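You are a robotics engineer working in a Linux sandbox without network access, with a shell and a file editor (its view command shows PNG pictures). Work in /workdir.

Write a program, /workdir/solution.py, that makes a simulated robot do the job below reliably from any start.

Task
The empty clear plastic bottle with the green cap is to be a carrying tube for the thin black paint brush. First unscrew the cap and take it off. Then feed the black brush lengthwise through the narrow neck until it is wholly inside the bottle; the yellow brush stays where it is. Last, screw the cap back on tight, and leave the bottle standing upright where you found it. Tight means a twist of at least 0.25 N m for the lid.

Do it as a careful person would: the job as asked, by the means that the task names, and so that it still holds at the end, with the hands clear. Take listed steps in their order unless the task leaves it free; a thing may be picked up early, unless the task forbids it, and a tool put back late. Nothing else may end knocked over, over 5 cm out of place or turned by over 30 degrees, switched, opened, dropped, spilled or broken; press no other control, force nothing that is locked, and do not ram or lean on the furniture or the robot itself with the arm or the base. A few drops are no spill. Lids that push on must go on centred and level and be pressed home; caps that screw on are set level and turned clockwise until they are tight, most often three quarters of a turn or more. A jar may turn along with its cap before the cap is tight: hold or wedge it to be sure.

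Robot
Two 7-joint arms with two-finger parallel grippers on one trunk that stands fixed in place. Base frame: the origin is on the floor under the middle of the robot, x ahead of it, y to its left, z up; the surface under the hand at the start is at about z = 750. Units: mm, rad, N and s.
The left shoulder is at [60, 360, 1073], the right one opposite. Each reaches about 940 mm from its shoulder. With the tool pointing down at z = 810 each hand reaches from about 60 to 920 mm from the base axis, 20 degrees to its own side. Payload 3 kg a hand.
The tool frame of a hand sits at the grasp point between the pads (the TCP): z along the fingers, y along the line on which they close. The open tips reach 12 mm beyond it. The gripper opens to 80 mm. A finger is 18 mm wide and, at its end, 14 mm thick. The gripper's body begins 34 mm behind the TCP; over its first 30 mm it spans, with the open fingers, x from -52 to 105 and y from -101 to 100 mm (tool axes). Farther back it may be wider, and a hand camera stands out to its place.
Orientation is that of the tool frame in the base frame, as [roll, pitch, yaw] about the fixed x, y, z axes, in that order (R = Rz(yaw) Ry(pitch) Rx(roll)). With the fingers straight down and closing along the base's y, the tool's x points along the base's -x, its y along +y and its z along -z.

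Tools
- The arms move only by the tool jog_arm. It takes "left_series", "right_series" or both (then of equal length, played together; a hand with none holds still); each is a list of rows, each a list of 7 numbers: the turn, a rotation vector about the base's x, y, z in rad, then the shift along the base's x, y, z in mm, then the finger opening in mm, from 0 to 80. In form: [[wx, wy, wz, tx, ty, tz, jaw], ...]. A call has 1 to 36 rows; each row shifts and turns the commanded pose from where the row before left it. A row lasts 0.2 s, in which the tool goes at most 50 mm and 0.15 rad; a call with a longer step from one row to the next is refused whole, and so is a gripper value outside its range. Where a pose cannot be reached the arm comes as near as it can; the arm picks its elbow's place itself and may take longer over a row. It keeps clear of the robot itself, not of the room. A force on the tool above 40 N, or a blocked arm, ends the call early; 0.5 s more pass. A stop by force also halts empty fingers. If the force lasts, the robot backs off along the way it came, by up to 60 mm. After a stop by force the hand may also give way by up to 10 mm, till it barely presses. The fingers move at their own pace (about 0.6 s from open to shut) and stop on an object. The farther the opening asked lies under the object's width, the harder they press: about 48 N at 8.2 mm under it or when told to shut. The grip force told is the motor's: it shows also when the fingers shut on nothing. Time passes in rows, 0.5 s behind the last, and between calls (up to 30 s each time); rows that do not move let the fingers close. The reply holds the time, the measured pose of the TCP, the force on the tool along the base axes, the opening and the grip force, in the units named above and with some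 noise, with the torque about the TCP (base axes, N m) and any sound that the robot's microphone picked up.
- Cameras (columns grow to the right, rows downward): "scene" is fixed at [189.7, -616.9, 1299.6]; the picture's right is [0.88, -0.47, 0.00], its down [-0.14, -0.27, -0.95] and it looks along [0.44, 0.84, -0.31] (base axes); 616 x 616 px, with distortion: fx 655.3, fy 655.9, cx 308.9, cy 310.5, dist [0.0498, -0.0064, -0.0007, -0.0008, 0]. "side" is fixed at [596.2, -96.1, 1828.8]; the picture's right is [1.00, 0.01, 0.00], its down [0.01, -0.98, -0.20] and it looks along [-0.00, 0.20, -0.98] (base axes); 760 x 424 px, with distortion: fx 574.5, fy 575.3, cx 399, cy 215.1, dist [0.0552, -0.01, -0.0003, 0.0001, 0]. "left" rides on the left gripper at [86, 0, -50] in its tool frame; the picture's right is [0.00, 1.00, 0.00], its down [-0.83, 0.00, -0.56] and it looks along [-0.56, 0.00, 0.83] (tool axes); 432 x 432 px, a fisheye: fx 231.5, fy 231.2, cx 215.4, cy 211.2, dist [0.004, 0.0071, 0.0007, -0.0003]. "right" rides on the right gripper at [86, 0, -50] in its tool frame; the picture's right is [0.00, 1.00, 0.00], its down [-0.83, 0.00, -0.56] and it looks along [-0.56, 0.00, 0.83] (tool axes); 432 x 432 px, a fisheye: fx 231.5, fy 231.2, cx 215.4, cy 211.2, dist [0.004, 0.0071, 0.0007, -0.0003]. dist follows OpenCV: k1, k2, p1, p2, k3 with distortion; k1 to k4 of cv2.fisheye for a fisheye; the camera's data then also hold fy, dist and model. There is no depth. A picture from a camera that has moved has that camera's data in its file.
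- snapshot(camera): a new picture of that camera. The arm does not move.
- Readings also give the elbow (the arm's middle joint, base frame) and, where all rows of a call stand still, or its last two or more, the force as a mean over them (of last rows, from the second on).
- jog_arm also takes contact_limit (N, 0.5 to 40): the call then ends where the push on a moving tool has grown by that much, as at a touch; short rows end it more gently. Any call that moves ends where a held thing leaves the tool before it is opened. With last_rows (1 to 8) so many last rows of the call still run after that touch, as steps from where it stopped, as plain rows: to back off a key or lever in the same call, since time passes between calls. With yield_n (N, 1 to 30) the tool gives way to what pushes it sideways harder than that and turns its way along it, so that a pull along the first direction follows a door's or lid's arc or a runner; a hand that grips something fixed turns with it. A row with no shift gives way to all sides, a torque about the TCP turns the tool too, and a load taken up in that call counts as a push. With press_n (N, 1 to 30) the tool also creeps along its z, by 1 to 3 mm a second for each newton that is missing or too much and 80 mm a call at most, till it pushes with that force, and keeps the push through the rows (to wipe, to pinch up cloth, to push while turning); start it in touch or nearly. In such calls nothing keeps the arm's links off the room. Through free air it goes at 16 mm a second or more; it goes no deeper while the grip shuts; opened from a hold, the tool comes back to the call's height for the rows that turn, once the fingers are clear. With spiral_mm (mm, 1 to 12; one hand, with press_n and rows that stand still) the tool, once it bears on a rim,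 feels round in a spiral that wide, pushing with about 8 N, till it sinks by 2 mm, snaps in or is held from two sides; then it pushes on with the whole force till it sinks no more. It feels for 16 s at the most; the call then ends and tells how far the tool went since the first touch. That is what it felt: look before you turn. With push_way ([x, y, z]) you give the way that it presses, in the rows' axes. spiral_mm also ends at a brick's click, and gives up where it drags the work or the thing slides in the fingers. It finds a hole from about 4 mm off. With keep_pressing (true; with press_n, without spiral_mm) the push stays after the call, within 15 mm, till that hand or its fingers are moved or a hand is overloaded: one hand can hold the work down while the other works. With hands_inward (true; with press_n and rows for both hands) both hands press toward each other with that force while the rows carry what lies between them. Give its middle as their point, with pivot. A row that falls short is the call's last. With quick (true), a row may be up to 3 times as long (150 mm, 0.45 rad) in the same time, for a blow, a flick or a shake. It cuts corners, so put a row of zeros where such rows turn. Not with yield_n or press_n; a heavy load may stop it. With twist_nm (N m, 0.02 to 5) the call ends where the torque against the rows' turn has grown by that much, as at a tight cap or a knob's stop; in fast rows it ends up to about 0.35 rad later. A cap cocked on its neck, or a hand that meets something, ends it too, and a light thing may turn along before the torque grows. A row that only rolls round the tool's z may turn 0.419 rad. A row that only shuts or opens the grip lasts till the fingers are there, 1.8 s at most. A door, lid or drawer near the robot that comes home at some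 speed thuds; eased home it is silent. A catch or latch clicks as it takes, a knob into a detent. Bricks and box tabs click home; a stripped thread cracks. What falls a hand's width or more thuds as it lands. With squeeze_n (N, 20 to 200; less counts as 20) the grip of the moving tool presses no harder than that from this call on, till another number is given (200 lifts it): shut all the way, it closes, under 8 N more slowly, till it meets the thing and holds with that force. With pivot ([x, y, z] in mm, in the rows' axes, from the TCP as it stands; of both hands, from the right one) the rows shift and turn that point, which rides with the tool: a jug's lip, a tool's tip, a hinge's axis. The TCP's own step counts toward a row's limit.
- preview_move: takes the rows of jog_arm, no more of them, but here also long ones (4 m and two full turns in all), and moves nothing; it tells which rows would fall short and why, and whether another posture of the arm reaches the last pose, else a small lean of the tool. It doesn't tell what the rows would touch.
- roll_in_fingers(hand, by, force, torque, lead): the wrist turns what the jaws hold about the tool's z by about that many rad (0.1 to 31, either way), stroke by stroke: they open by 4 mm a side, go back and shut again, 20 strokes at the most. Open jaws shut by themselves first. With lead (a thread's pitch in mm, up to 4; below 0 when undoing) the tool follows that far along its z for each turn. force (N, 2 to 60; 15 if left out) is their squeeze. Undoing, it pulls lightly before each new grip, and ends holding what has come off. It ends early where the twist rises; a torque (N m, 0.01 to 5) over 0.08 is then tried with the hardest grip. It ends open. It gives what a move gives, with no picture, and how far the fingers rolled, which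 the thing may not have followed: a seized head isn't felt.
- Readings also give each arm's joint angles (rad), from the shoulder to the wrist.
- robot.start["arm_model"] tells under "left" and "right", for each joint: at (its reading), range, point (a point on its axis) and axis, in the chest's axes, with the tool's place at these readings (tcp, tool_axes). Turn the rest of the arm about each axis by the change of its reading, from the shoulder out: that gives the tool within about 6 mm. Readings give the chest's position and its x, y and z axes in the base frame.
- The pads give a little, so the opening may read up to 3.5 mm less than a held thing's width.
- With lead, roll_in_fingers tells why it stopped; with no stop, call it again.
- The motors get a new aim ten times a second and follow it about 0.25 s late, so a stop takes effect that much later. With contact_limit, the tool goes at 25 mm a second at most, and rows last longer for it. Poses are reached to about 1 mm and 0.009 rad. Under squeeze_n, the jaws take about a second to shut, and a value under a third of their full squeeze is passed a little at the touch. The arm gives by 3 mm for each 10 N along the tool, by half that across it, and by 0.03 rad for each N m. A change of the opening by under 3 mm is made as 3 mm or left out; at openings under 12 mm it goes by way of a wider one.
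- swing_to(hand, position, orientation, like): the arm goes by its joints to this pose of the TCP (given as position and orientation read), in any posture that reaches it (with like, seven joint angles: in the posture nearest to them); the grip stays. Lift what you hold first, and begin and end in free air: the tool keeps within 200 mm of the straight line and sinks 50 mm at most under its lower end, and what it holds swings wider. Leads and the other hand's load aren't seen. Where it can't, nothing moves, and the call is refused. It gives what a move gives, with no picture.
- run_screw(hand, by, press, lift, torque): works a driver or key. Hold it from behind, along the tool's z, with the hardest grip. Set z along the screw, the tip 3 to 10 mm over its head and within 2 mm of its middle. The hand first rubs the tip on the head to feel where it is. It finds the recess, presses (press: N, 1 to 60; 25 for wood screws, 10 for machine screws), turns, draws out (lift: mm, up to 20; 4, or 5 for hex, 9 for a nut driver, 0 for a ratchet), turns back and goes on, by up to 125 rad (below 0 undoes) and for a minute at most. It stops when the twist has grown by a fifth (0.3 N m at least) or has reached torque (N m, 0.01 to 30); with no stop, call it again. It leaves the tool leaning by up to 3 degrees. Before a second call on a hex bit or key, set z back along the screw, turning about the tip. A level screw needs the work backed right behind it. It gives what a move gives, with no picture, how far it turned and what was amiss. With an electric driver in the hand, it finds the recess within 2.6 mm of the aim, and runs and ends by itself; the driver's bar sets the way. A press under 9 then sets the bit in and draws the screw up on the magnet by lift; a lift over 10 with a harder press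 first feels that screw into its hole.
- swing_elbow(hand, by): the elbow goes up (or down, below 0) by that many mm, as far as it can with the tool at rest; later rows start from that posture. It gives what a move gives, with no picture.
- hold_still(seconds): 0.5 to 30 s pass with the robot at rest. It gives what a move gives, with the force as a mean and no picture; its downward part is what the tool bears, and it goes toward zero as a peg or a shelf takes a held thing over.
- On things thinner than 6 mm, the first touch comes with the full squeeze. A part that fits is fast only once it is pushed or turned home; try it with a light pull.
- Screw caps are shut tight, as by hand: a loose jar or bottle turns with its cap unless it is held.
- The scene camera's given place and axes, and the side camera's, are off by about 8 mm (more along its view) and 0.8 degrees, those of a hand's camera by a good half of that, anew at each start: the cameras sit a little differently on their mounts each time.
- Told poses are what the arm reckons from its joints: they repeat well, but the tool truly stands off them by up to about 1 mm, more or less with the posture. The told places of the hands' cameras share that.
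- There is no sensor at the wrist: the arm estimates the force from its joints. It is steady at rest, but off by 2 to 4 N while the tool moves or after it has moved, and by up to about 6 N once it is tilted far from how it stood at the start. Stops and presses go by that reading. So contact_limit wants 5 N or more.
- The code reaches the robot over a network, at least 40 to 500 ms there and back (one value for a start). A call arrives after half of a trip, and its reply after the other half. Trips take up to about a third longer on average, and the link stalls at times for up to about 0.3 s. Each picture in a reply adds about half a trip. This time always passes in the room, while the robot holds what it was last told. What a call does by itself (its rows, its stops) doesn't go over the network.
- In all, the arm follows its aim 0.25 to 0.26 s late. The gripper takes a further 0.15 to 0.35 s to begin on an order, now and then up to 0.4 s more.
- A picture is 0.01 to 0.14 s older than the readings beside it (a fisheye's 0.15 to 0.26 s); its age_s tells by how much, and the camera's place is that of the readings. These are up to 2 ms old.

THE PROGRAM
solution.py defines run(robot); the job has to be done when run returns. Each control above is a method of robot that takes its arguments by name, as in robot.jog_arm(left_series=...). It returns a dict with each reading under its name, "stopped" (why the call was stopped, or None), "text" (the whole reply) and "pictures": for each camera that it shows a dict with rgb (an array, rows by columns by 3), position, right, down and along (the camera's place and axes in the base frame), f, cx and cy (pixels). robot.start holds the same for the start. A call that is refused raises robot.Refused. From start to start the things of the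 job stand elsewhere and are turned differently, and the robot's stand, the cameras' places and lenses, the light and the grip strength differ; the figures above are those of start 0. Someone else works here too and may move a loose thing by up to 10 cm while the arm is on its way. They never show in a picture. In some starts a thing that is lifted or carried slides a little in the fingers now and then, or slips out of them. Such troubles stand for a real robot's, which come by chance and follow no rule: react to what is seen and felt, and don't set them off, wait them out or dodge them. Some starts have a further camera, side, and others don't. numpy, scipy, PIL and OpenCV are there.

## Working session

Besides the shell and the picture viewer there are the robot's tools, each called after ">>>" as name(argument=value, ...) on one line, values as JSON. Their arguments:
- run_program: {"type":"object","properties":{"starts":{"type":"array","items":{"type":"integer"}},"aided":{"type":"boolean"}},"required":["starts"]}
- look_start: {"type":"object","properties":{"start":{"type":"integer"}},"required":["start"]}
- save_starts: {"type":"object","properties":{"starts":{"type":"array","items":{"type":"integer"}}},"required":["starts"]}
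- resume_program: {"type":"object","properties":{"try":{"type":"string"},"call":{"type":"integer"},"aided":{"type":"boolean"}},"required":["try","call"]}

Start 0 reads:
time: 0.0
left_position: [485.5, 185.5, 1268.3]
left_orientation: [3.142, -0.002, 3.142]
left_force: [0.0, 0.0, 0.0]
left_wrist_torque: [0.0, 0.0, 0.0]
left_gripper_width: 79.9
left_grip_force: 0.0
left_joint angles: [0.192, -0.3, 0.162, 1.883, 0.049, 1.555, 0.346]
left_elbow: [42.0, 350.2, 1399.0]
right_position: [573.3, -174.6, 1225.2]
right_orientation: [-3.141, 0.0, -3.141]
right_force: [0.0, 0.0, 0.0]
right_wrist_torque: [0.0, 0.0, 0.0]
right_gripper_width: 79.9
right_grip_force: 0.1
right_joint angles: [0.248, -0.051, 0.096, 1.731, 0.005, 1.459, 0.344]
right_elbow: [121.9, -335.9, 1393.1]
chest position: [0.0, 0.1, 1073.1]
chest axes: [[1.0, 0.0, 0.0], [0.0, 1.0, 0.0], [0.0, 0.0, 1.0]]
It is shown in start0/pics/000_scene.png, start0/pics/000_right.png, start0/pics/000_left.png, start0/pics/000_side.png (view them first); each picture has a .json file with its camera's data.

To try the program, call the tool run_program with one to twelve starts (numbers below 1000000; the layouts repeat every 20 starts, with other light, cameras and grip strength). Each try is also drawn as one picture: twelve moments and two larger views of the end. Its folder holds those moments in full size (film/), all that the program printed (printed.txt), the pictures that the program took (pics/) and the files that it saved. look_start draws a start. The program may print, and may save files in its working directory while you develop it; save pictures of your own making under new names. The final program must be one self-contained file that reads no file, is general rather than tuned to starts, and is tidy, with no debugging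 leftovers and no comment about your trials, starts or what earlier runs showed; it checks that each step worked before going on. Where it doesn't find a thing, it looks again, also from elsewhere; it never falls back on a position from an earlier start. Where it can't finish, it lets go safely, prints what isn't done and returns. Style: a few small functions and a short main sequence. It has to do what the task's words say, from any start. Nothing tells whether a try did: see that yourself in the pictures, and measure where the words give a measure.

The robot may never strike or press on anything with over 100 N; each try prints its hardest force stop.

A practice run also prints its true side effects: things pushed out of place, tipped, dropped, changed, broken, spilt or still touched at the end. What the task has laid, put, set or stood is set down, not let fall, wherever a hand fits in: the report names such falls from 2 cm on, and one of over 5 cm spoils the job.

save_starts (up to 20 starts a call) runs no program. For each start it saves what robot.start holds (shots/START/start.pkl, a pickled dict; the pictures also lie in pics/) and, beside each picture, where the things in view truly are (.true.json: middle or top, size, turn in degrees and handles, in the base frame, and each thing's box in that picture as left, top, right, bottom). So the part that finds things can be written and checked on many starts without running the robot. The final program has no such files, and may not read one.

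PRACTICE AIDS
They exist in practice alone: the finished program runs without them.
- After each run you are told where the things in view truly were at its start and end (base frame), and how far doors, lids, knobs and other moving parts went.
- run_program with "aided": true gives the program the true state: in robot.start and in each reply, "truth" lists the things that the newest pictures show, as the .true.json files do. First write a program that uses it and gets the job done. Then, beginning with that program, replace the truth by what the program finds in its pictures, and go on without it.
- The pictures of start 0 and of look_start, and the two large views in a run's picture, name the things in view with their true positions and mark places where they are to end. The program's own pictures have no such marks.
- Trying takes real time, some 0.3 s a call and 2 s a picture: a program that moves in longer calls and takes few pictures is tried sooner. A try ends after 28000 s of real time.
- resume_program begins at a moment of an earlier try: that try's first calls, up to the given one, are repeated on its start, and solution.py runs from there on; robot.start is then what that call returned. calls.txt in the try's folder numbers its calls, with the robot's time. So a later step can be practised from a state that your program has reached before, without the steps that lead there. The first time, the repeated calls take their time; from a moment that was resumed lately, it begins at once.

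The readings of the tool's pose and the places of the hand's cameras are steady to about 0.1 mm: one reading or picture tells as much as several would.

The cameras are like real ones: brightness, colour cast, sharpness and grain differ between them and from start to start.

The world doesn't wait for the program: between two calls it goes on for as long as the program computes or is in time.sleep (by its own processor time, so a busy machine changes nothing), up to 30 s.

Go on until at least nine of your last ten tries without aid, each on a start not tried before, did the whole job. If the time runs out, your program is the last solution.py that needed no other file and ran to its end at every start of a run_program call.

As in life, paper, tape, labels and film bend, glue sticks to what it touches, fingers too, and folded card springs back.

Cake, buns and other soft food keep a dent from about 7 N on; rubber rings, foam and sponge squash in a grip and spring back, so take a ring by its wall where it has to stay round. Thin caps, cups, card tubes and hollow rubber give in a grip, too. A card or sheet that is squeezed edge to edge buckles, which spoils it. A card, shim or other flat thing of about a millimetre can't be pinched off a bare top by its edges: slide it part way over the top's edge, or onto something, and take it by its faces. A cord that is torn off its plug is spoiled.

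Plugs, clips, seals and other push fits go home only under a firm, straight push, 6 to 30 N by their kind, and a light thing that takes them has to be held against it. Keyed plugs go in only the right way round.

```bash
cd /workdir; ls -laR . | head -50; cat start0/pics/*.json; nproc; python3 -c "import cv2, scipy, numpy; print(cv2.__version__, scipy.__version__, numpy.__version__)"
```

```text
.:
total 16
drwxr-xr-x  4 agent agent 4096 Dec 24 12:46 .
drwxr-xr-x 22 root  root  4096 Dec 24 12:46 ..
drwxr-xr-x  2 agent agent 4096 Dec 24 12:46 pics
drwxr-xr-x  3 agent agent 4096 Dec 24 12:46 start0

./pics:
total 8
drwxr-xr-x 2 agent agent 4096 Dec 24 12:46 .
drwxr-xr-x 4 agent agent 4096 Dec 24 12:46 ..

./start0:
total 12
drwxr-xr-x 3 agent agent 4096 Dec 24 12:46 .
drwxr-xr-x 4 agent agent 4096 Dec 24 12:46 ..
drwxr-xr-x 2 agent agent 4096 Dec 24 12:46 pics

./start0/pics:
total 1308
drwxr-xr-x 2 agent agent   4096 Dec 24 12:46 .
drwxr-xr-x 3 agent agent   4096 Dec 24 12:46 ..
-rw-r--r-- 1 agent agent    267 Jan  1  1970 000_left.json
-rw-r--r-- 1 agent agent 227491 Jan  1  1970 000_left.png
-rw-r--r-- 1 agent agent    267 Jan  1  1970 000_right.json
-rw-r--r-- 1 agent agent 238003 Jan  1  1970 000_right.png
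-rw-r--r-- 1 agent agent    275 Jan  1  1970 000_scene.json
-rw-r--r-- 1 agent agent 486714 Jan  1  1970 000_scene.png
-rw-r--r-- 1 agent agent    263 Jan  1  1970 000_side.json
-rw-r--r-- 1 agent agent 355137 Jan  1  1970 000_side.png
{"position": [399.2, 185.3, 1318.4], "right": [-0.0011, 1.0, 0.0001], "down": [0.8273, 0.001, 0.5617], "along": [0.5617, 0.0007, -0.8273], "f": 231.5, "cx": 215.4, "cy": 211.2, "fy": 231.2, "dist": [0.004, 0.0071, 0.0007, -0.0003], "model": "fisheye", "age_s": 0.205}{"position": [486.8, -175.0, 1275.1], "right": [-0.0013, 1.0, 0.0008], "down": [0.8264, 0.0006, 0.563], "along": [0.563, 0.0013, -0.8264], "f": 231.5, "cx": 215.4, "cy": 211.2, "fy": 231.2, "dist": [0.004, 0.0071, 0.0007, -0.0003], "model": "fisheye", "age_s": 0.157}{"position": [189.7, -616.9, 1299.6], "right": [0.8844, -0.4668, 0.0], "down": [-0.1447, -0.2741, -0.9507], "along": [0.4438, 0.8408, -0.31], "f": 655.3, "cx": 308.9, "cy": 310.5, "fy": 655.9, "dist": [0.0498, -0.0064, -0.0007, -0.0008, 0], "model": "radial", "age_s": 0.088}{"position": [596.2, -96.1, 1828.8], "right": [1.0, 0.0084, 0.0], "down": [0.0083, -0.9798, -0.2], "along": [-0.0017, 0.2, -0.9798], "f": 574.5, "cx": 399.0, "cy": 215.1, "fy": 575.3, "dist": [0.0552, -0.01, -0.0003, 0.0001, 0], "model": "radial", "age_s": 0.039}2
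4.12.0 1.16.1 2.3.5
```

View /workdir/start0/pics/000_scene.png

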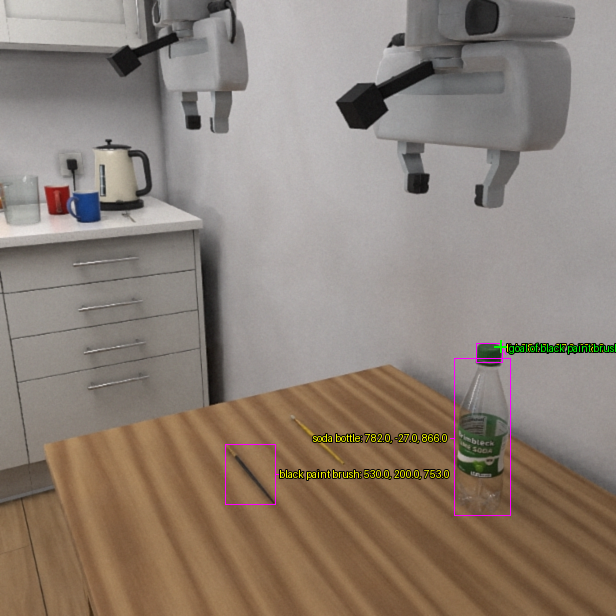

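View /workdir/start0/pics/000_right.png

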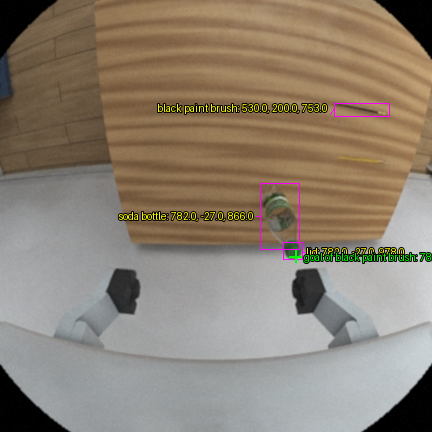

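View /workdir/start0/pics/000_left.png

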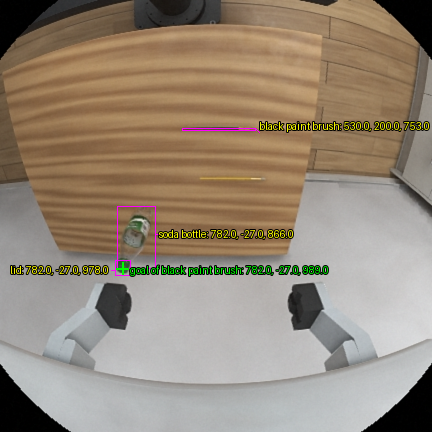

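View /workdir/start0/pics/000_side.png

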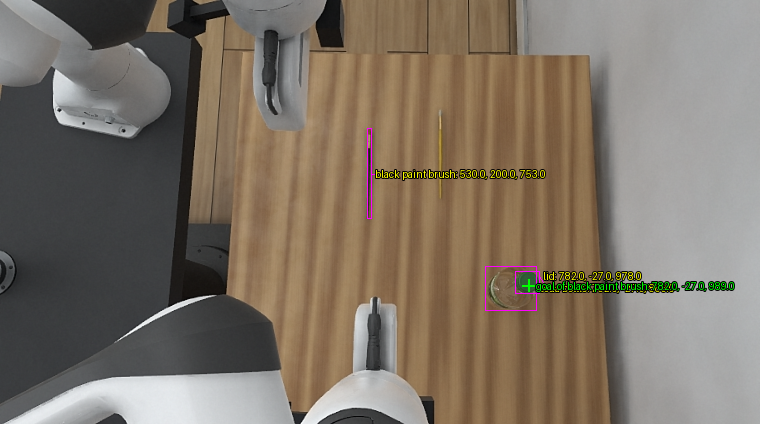

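>>> save_starts(starts=[0,1,2,3,4,5,6,7,8,9,10,11,12,13,14,15,16,17,18,19])

```text
shots/0: start.pkl, pics/000_scene.true.json, pics/000_right.true.json, pics/000_left.true.json, pics/000_side.true.json
shots/1: start.pkl, pics/000_scene.true.json, pics/000_right.true.json, pics/000_left.true.json, pics/000_side.true.json
shots/2: start.pkl, pics/000_scene.true.json, pics/000_right.true.json, pics/000_left.true.json, pics/000_side.true.json
shots/3: start.pkl, pics/000_scene.true.json, pics/000_right.true.json, pics/000_left.true.json, pics/000_side.true.json
shots/4: start.pkl, pics/000_scene.true.json, pics/000_right.true.json, pics/000_left.true.json, pics/000_side.true.json
shots/5: start.pkl, pics/000_scene.true.json, pics/000_right.true.json, pics/000_left.true.json, pics/000_side.true.json
shots/6: start.pkl, pics/000_scene.true.json, pics/000_right.true.json, pics/000_left.true.json, pics/000_side.true.json
shots/7: start.pkl, pics/000_scene.true.json, pics/000_right.true.json, pics/000_left.true.json, pics/000_side.true.json
shots/8: start.pkl, pics/000_scene.true.json, pics/000_right.true.json, pics/000_left.true.json, pics/000_side.true.json
shots/9: start.pkl, pics/000_scene.true.json, pics/000_right.true.json, pics/000_left.true.json, pics/000_side.true.json
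shots/10: start.pkl, pics/000_scene.true.json, pics/000_right.true.json, pics/000_left.true.json, pics/000_side.true.json
shots/11: start.pkl, pics/000_scene.true.json, pics/000_right.true.json, pics/000_left.true.json, pics/000_side.true.json
shots/12: start.pkl, pics/000_scene.true.json, pics/000_right.true.json, pics/000_left.true.json, pics/000_side.true.json
shots/13: start.pkl, pics/000_scene.true.json, pics/000_right.true.json, pics/000_left.true.json, pics/000_side.true.json
shots/14: start.pkl, pics/000_scene.true.json, pics/000_right.true.json, pics/000_left.true.json, pics/000_side.true.json
shots/15: start.pkl, pics/000_scene.true.json, pics/000_right.true.json, pics/000_left.true.json, pics/000_side.true.json
shots/16: start.pkl, pics/000_scene.true.json, pics/000_right.true.json, pics/000_left.true.json, pics/000_side.true.json
shots/17: start.pkl, pics/000_scene.true.json, pics/000_right.true.json, pics/000_left.true.json, pics/000_side.true.json
shots/18: start.pkl, pics/000_scene.true.json, pics/000_right.true.json, pics/000_left.true.json, pics/000_side.true.json
shots/19: start.pkl, pics/000_scene.true.json, pics/000_right.true.json, pics/000_left.true.json, pics/000_side.true.json
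```

```bash
cd /workdir; ls shots/0 shots/0/pics; cat shots/0/pics/000_scene.true.json; echo; python3 -c "
import pickle, numpy as np
s=pickle.load(open('shots/0/start.pkl','rb'))
for k,v in s.items():
    if k=='pictures':
        for c,p in v.items(): print(c,{a:(b.shape if a=='rgb' else b) for a,b in p.items()})
    else: print(k,':',v)
"
```

```text
shots/0:
pics
start.pkl

shots/0/pics:
000_left.json
000_left.png
000_left.true.json
000_right.json
000_right.png
000_right.true.json
000_scene.json
000_scene.png
000_scene.true.json
000_side.json
000_side.png
000_side.true.json
{"time_s": 0.0, "things": [{"name": "soda bottle", "centre": [782.0, -27.0, 866.0], "size": [66.0, 66.0, 233.0], "yaw": -64.0, "tilt": 0, "foot_top_z": [750.0, 983.0], "box": [454, 358, 510, 515]}, {"name": "black paint brush", "centre": [530.0, 200.0, 753.0], "size": [7.0, 7.0, 180.0], "yaw": 180.0, "tilt": 89, "foot_top_z": [748.0, 757.0], "box": [225, 444, 275, 504]}, {"name": "lid", "centre": [782.0, -27.0, 978.0], "size": [32.0, 32.0, 16.0], "yaw": -64.0, "tilt": 0, "foot_top_z": [970.0, 986.0], "box": [476, 343, 502, 362]}]}
stopped : None
text : time: 0.0
left_position: [485.5, 185.5, 1268.3]
left_orientation: [3.142, -0.002, 3.142]
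left_force: [0.0, 0.0, 0.0]
left_wrist_torque: [0.0, 0.0, 0.0]
left_gripper_width: 79.9
left_grip_force: 0.0
left_joint angles: [0.192, -0.3, 0.162, 1.883, 0.049, 1.555, 0.346]
left_elbow: [42.0, 350.2, 1399.0]
right_position: [573.3, -174.6, 1225.2]
right_orientation: [-3.141, 0.0, -3.141]
right_force: [0.0, 0.0, 0.0]
right_wrist_torque: [0.0, 0.0, 0.0]
right_gripper_width: 79.9
right_grip_force: 0.1
right_joint angles: [0.248, -0.051, 0.096, 1.731, 0.005, 1.459, 0.344]
right_elbow: [121.9, -335.9, 1393.1]
chest position: [0.0, 0.1, 1073.1]
chest axes: [[1.0, 0.0, 0.0], [0.0, 1.0, 0.0], [0.0, 0.0, 1.0]]
time : 0.0
left_position : [485.5, 185.5, 1268.3]
left_orientation : [3.142, -0.002, 3.142]
left_force : [0.0, 0.0, 0.0]
left_wrist_torque : [0.0, 0.0, 0.0]
left_gripper_width : 79.9
left_grip_force : 0.0
left_joint angles : [0.192, -0.3, 0.162, 1.883, 0.049, 1.555, 0.346]
left_elbow : [42.0, 350.2, 1399.0]
right_position : [573.3, -174.6, 1225.2]
right_orientation : [-3.141, 0.0, -3.141]
right_force : [0.0, 0.0, 0.0]
right_wrist_torque : [0.0, 0.0, 0.0]
right_gripper_width : 79.9
right_grip_force : 0.1
right_joint angles : [0.248, -0.051, 0.096, 1.731, 0.005, 1.459, 0.344]
right_elbow : [121.9, -335.9, 1393.1]
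chest position : [0.0, 0.1, 1073.1]
chest axes : [[1.0, 0.0, 0.0], [0.0, 1.0, 0.0], [0.0, 0.0, 1.0]]
scene {'position': array([ 189.7, -616.9, 1299.6]), 'right': array([ 0.8844, -0.4668,  0.    ]), 'down': array([-0.1447, -0.2741, -0.9507]), 'along': array([ 0.4438,  0.8408, -0.31  ]), 'f': 655.3, 'cx': 308.9, 'cy': 310.5, 'fy': 655.9, 'dist': array([ 0.0498, -0.0064, -0.0007, -0.0008,  0.    ]), 'model': 'radial', 'age_s': 0.088, 'rgb': (616, 616, 3)}
right {'position': array([ 486.8, -175. , 1275.1]), 'right': array([-1.3e-03,  1.0e+00,  8.0e-04]), 'down': array([8.264e-01, 6.000e-04, 5.630e-01]), 'along': array([ 0.563 ,  0.0013, -0.8264]), 'f': 231.5, 'cx': 215.4, 'cy': 211.2, 'fy': 231.2, 'dist': array([ 0.004 ,  0.0071,  0.0007, -0.0003]), 'model': 'fisheye', 'age_s': 0.157, 'rgb': (432, 432, 3)}
left {'position': array([ 399.2,  185.3, 1318.4]), 'right': array([-1.1e-03,  1.0e+00,  1.0e-04]), 'down': array([0.8273, 0.001 , 0.5617]), 'along': array([ 5.617e-01,  7.000e-04, -8.273e-01]), 'f': 231.5, 'cx': 215.4, 'cy': 211.2, 'fy': 231.2, 'dist': array([ 0.004 ,  0.0071,  0.0007, -0.0003]), 'model': 'fisheye', 'age_s': 0.205, 'rgb': (432, 432, 3)}
side {'position': array([ 596.2,  -96.1, 1828.8]), 'right': array([1.    , 0.0084, 0.    ]), 'down': array([ 0.0083, -0.9798, -0.2   ]), 'along': array([-0.0017,  0.2   , -0.9798]), 'f': 574.5, 'cx': 399.0, 'cy': 215.1, 'fy': 575.3, 'dist': array([ 0.0552, -0.01  , -0.0003,  0.0001,  0.    ]), 'model': 'radial', 'age_s': 0.039, 'rgb': (424, 760, 3)}
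arm_model : {'left': {'at': [0.19164, -0.30072, 0.16249, 1.88321, 0.04869, 1.55596, 0.34592], 'range': [[-2.86234, 2.86234], [-1.72788, 1.72788], [-2.86234, 2.86234], [0.10472, 3.03687], [-2.86234, 2.86234], [-0.57596, 3.12414], [-3.64774, 2.07694]], 'point': [[60.0, 360.0, 0.0], [60.0, 360.0, 0.0], [-31.9, 377.8, 301.8], [41.9, 349.9, 325.9], [402.9, 215.4, 402.4], [402.9, 215.4, 402.4], [485.6, 185.5, 295.3]], 'axis': [[0.0, 0.0, -1.0], [0.1905, 0.9817, 0.0], [0.2907, -0.0564, -0.9551], [0.3398, 0.9393, 0.0479], [-0.9405, 0.3394, 0.0156], [0.3394, 0.9406, -0.0008], [0.0009, 0.0005, 1.0]], 'slides': [False, False, False, False, False, False, False], 'tcp': [485.5, 185.5, 195.3], 'tool_axes': [[-1.0, 0.0004, 0.0009], [0.0004, 1.0, -0.0005], [-0.0009, -0.0005, -1.0]]}, 'right': {'at': [0.24714, -0.04992, 0.09669, 1.73206, 0.00489, 1.45857, 0.34313], 'range': [[-2.86234, 2.86234], [-1.72788, 1.72788], [-2.86234, 2.86234], [0.10472, 3.03687], [-2.86234, 2.86234], [-0.57596, 3.12414], [-3.64774, 2.07694]], 'point': [[60.0, -360.0, 0.0], [60.0, -360.0, 0.0], [44.7, -363.9, 315.6], [122.3, -336.1, 319.7], [490.2, -204.2, 359.0], [490.2, -204.2, 359.0], [573.1, -174.6, 252.0]], 'axis': [[0.0, 0.0, 1.0], [-0.2446, 0.9696, 0.0], [-0.0484, -0.0122, 0.9988], [-0.3369, 0.9415, -0.0048], [0.9359, 0.3343, -0.1112], [-0.3364, 0.9417, 0.0001], [0.0007, 0.0004, -1.0]], 'slides': [False, False, False, False, False, False, False], 'tcp': [573.2, -174.6, 152.0], 'tool_axes': [[-1.0, 0.0001, -0.0007], [0.0001, 1.0, 0.0004], [0.0007, 0.0004, -1.0]]}}
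```

```bash
cd /workdir; python3 -c "
import pickle, json, numpy as np, cv2
np.set_printoptions(suppress=True, linewidth=200)
for i in range(20):
    s=pickle.load(open(f'shots/{i}/start.pkl','rb'))
    T={}
    for c in s['pictures']:
        for t in json.load(open(f'shots/{i}/pics/000_{c}.true.json'))['things']: T[t['name']]=t
    print(i, list(s['pictures']), s['left_position'], s['right_position'], s['chest position'], s['pictures']['scene']['position'])
    for n,t in T.items(): print('    ',n,t['centre'],t['size'],t['yaw'],t['tilt'],t['foot_top_z'])
for c in ['scene','left','right','side']:
    ims=[]
    for i in range(20):
        s=pickle.load(open(f'shots/{i}/start.pkl','rb'))
        im=s['pictures'][c]['rgb'][:,:,::-1].copy() if c in s['pictures'] else np.zeros((424,760,3),np.uint8)
        im=cv2.resize(im,(400,int(400*im.shape[0]/im.shape[1])),interpolation=cv2.INTER_AREA)
        cv2.putText(im,str(i),(5,20),0,0.7,(0,0,255),2)
        ims.append(im)
    cv2.imwrite(f'/tmp/m_{c}.png',np.vstack([np.hstack(ims[r*5:r*5+5]) for r in range(4)]))
"
```

```text
0 ['scene', 'right', 'left', 'side'] [485.5, 185.5, 1268.3] [573.3, -174.6, 1225.2] [0.0, 0.1, 1073.1] [ 189.7 -616.9 1299.6]
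     soda bottle [782.0, -27.0, 866.0] [66.0, 66.0, 233.0] -64.0 0 [750.0, 983.0]
     black paint brush [530.0, 200.0, 753.0] [7.0, 7.0, 180.0] 180.0 89 [748.0, 757.0]
     lid [782.0, -27.0, 978.0] [32.0, 32.0, 16.0] -64.0 0 [970.0, 986.0]
1 ['scene', 'right', 'left', 'side'] [511.9, 115.9, 1272.6] [573.1, -306.5, 1300.0] [0.0, -0.2, 1073.0] [ 276.4 -825.  1178.5]
     soda bottle [679.0, -210.0, 866.0] [66.0, 66.0, 233.0] -180.0 0 [750.0, 983.0]
     black paint brush [480.0, 200.0, 753.0] [7.0, 7.0, 180.0] 180.0 89 [748.0, 757.0]
     lid [679.0, -210.0, 978.0] [32.0, 32.0, 16.0] -180.0 0 [970.0, 986.0]
2 ['scene', 'right', 'left', 'side'] [484.8, 1.8, 1273.3] [498.4, -428.5, 1203.1] [0.2, 0.2, 1073.0] [ 771.8  627.9 1177.4]
     soda bottle [408.0, -231.0, 866.0] [66.0, 66.0, 233.0] -144.0 0 [750.0, 983.0]
     black paint brush [480.0, 100.0, 753.0] [7.0, 7.0, 180.0] -180.0 89 [748.0, 757.0]
     lid [408.0, -231.0, 978.0] [32.0, 32.0, 16.0] -144.0 0 [970.0, 986.0]
3 ['scene', 'right', 'left', 'side'] [567.6, 58.3, 1236.6] [472.2, -435.5, 1268.2] [0.0, -0.0, 1072.9] [ -191.2 -1122.1  1409.1]
     soda bottle [487.0, -243.0, 866.0] [66.0, 66.0, 233.0] -89.0 0 [750.0, 983.0]
     black paint brush [530.0, 100.0, 753.0] [7.0, 7.0, 180.0] -180.0 89 [748.0, 757.0]
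     lid [487.0, -243.0, 978.0] [32.0, 32.0, 16.0] -89.0 0 [970.0, 986.0]
4 ['scene', 'right', 'left', 'side'] [588.2, 41.9, 1235.4] [494.8, -400.0, 1237.4] [0.1, 0.1, 1073.1] [ 263.1 -883.9 1389.9]
     soda bottle [337.0, -244.0, 866.0] [66.0, 66.0, 233.0] 9.0 0 [750.0, 983.0]
     black paint brush [480.0, 150.0, 753.0] [7.0, 7.0, 180.0] -180.0 89 [748.0, 757.0]
     lid [337.0, -244.0, 978.0] [32.0, 32.0, 16.0] 9.0 0 [970.0, 986.0]
5 ['scene', 'right', 'left', 'side'] [484.5, -32.4, 1220.5] [473.8, -447.8, 1257.6] [-0.1, 0.0, 1073.0] [ 120.2 -954.3 1233.1]
     soda bottle [408.0, -305.0, 866.0] [66.0, 66.0, 233.0] -99.0 0 [750.0, 983.0]
     black paint brush [480.0, 100.0, 753.0] [7.0, 7.0, 180.0] -180.0 89 [748.0, 757.0]
     lid [408.0, -305.0, 978.0] [32.0, 32.0, 16.0] -99.0 0 [970.0, 986.0]
6 ['scene', 'right', 'left', 'side'] [476.5, 90.8, 1220.6] [493.0, -429.6, 1285.5] [0.2, 0.0, 1073.0] [ 235.8 -876.1 1355.4]
     soda bottle [645.0, -271.0, 866.0] [66.0, 66.0, 233.0] -11.0 0 [750.0, 983.0]
     black paint brush [480.0, 150.0, 753.0] [7.0, 7.0, 180.0] -180.0 89 [748.0, 757.0]
     lid [645.0, -271.0, 978.0] [32.0, 32.0, 16.0] -11.0 0 [970.0, 986.0]
7 ['scene', 'right', 'left', 'side'] [611.3, 323.2, 1302.2] [576.1, -178.0, 1235.6] [0.1, -0.3, 1072.9] [ 783.4  822.6 1216.7]
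     soda bottle [570.0, -54.0, 866.0] [66.0, 66.0, 233.0] 154.0 0 [750.0, 983.0]
     black paint brush [480.0, 150.0, 753.0] [7.0, 7.0, 180.0] 180.0 89 [748.0, 757.0]
     lid [570.0, -54.0, 978.0] [32.0, 32.0, 16.0] 154.0 0 [970.0, 986.0]
8 ['scene', 'right', 'left', 'side'] [537.2, 218.8, 1217.0] [605.8, -232.0, 1214.1] [0.1, -0.1, 1072.9] [-101.9 -996.3 1289.3]
     soda bottle [573.0, -37.0, 866.0] [66.0, 66.0, 233.0] -7.0 0 [750.0, 983.0]
     black paint brush [480.0, 150.0, 753.0] [7.0, 7.0, 180.0] -180.0 89 [748.0, 757.0]
     lid [573.0, -37.0, 978.0] [32.0, 32.0, 16.0] -7.0 0 [970.0, 986.0]
9 ['scene', 'right', 'left', 'side'] [615.6, 330.5, 1245.8] [605.0, -249.7, 1208.5] [-0.1, 0.0, 1072.9] [   58.  -1047.7  1413.3]
     soda bottle [451.0, -34.0, 866.0] [66.0, 66.0, 233.0] 62.0 0 [750.0, 983.0]
     black paint brush [480.0, 150.0, 753.0] [7.0, 7.0, 180.0] -180.0 89 [748.0, 757.0]
     lid [451.0, -34.0, 978.0] [32.0, 32.0, 16.0] 62.0 0 [970.0, 986.0]
10 ['scene', 'right', 'left', 'side'] [606.1, 219.4, 1299.0] [559.5, -219.1, 1267.8] [0.2, 0.2, 1073.0] [ 249.3 -702.3 1276.5]
     soda bottle [744.0, -72.0, 866.0] [66.0, 66.0, 233.0] -53.0 0 [750.0, 983.0]
     black paint brush [530.0, 100.0, 753.0] [7.0, 7.0, 180.0] 180.0 89 [748.0, 757.0]
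     lid [744.0, -72.0, 978.0] [32.0, 32.0, 16.0] -53.0 0 [970.0, 986.0]
11 ['scene', 'right', 'left', 'side'] [548.5, 196.5, 1296.9] [506.6, -227.3, 1199.5] [0.1, -0.1, 1072.9] [  155.8 -1111.9  1271. ]
     soda bottle [753.0, -160.0, 866.0] [66.0, 66.0, 233.0] 177.0 0 [750.0, 983.0]
     black paint brush [480.0, 150.0, 753.0] [7.0, 7.0, 180.0] -180.0 89 [748.0, 757.0]
     lid [753.0, -160.0, 978.0] [32.0, 32.0, 16.0] 177.0 0 [970.0, 986.0]
12 ['scene', 'right', 'left', 'side'] [569.3, 110.5, 1257.2] [531.6, -284.1, 1238.8] [0.0, -0.1, 1073.0] [ 204.9  670.4 1301.1]
     soda bottle [625.0, -161.0, 866.0] [66.0, 66.0, 233.0] 54.0 0 [750.0, 983.0]
     black paint brush [480.0, 100.0, 753.0] [7.0, 7.0, 180.0] 180.0 89 [748.0, 757.0]
     lid [625.0, -161.0, 978.0] [32.0, 32.0, 16.0] 54.0 0 [970.0, 986.0]
13 ['scene', 'right', 'left', 'side'] [637.5, 190.8, 1226.0] [584.2, -353.3, 1259.9] [-0.0, 0.1, 1073.1] [ 756.5 -810.9 1307.1]
     soda bottle [677.0, -195.0, 866.0] [66.0, 66.0, 233.0] 141.0 0 [750.0, 983.0]
     black paint brush [480.0, 100.0, 753.0] [7.0, 7.0, 180.0] 180.0 89 [748.0, 757.0]
     lid [677.0, -195.0, 978.0] [32.0, 32.0, 16.0] 141.0 0 [970.0, 986.0]
14 ['scene', 'right', 'left', 'side'] [483.4, -41.0, 1248.0] [404.6, -500.3, 1207.2] [-0.1, 0.0, 1072.9] [  99.7  679.5 1217.6]
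     soda bottle [462.0, -309.0, 866.0] [66.0, 66.0, 233.0] -141.0 0 [750.0, 983.0]
     black paint brush [480.0, 100.0, 753.0] [7.0, 7.0, 180.0] -180.0 89 [748.0, 757.0]
     lid [462.0, -309.0, 978.0] [32.0, 32.0, 16.0] -141.0 0 [970.0, 986.0]
15 ['scene', 'right', 'left', 'side'] [576.7, 191.5, 1252.7] [480.7, -295.7, 1287.1] [0.1, 0.2, 1073.2] [ 330.1 -819.5 1324.7]
     soda bottle [377.0, -90.0, 866.0] [66.0, 66.0, 233.0] -4.0 0 [750.0, 983.0]
     black paint brush [480.0, 150.0, 753.0] [7.0, 7.0, 180.0] -180.0 89 [748.0, 757.0]
     lid [377.0, -90.0, 978.0] [32.0, 32.0, 16.0] -4.0 0 [970.0, 986.0]
16 ['scene', 'right', 'left', 'side'] [462.3, 147.5, 1301.8] [499.7, -213.6, 1198.9] [-0.0, -0.1, 1073.2] [ 104.1 1171.3 1284.2]
     soda bottle [443.0, -126.0, 866.0] [66.0, 66.0, 233.0] -123.0 0 [750.0, 983.0]
     black paint brush [480.0, 200.0, 753.0] [7.0, 7.0, 180.0] -180.0 89 [748.0, 757.0]
     lid [443.0, -126.0, 978.0] [32.0, 32.0, 16.0] -123.0 0 [970.0, 986.0]
17 ['scene', 'right', 'left', 'side'] [498.4, 198.0, 1225.5] [521.6, -229.7, 1295.9] [0.0, -0.2, 1073.1] [  93.3  740.8 1230.1]
     soda bottle [625.0, -20.0, 866.0] [66.0, 66.0, 233.0] -132.0 0 [750.0, 983.0]
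     black paint brush [480.0, 200.0, 753.0] [7.0, 7.0, 180.0] -180.0 89 [748.0, 757.0]
     lid [625.0, -20.0, 978.0] [32.0, 32.0, 16.0] -132.0 0 [970.0, 986.0]
18 ['scene', 'right', 'left', 'side'] [480.9, 63.9, 1303.9] [521.2, -430.9, 1264.6] [-0.0, 0.0, 1073.0] [ 186.1  704.7 1228.5]
     soda bottle [679.0, -231.0, 866.0] [66.0, 66.0, 233.0] 126.0 0 [750.0, 983.0]
     black paint brush [480.0, 150.0, 753.0] [7.0, 7.0, 180.0] -180.0 89 [748.0, 757.0]
     lid [679.0, -231.0, 978.0] [32.0, 32.0, 16.0] 126.0 0 [970.0, 986.0]
19 ['scene', 'right', 'left', 'side'] [562.9, 99.1, 1272.3] [595.0, -308.7, 1250.1] [-0.0, -0.0, 1073.1] [ 224.1 1131.2 1353.9]
     soda bottle [357.0, -121.0, 866.0] [66.0, 66.0, 233.0] 154.0 0 [750.0, 983.0]
     black paint brush [480.0, 150.0, 753.0] [7.0, 7.0, 180.0] 180.0 89 [748.0, 757.0]
     lid [357.0, -121.0, 978.0] [32.0, 32.0, 16.0] 154.0 0 [970.0, 986.0]
```

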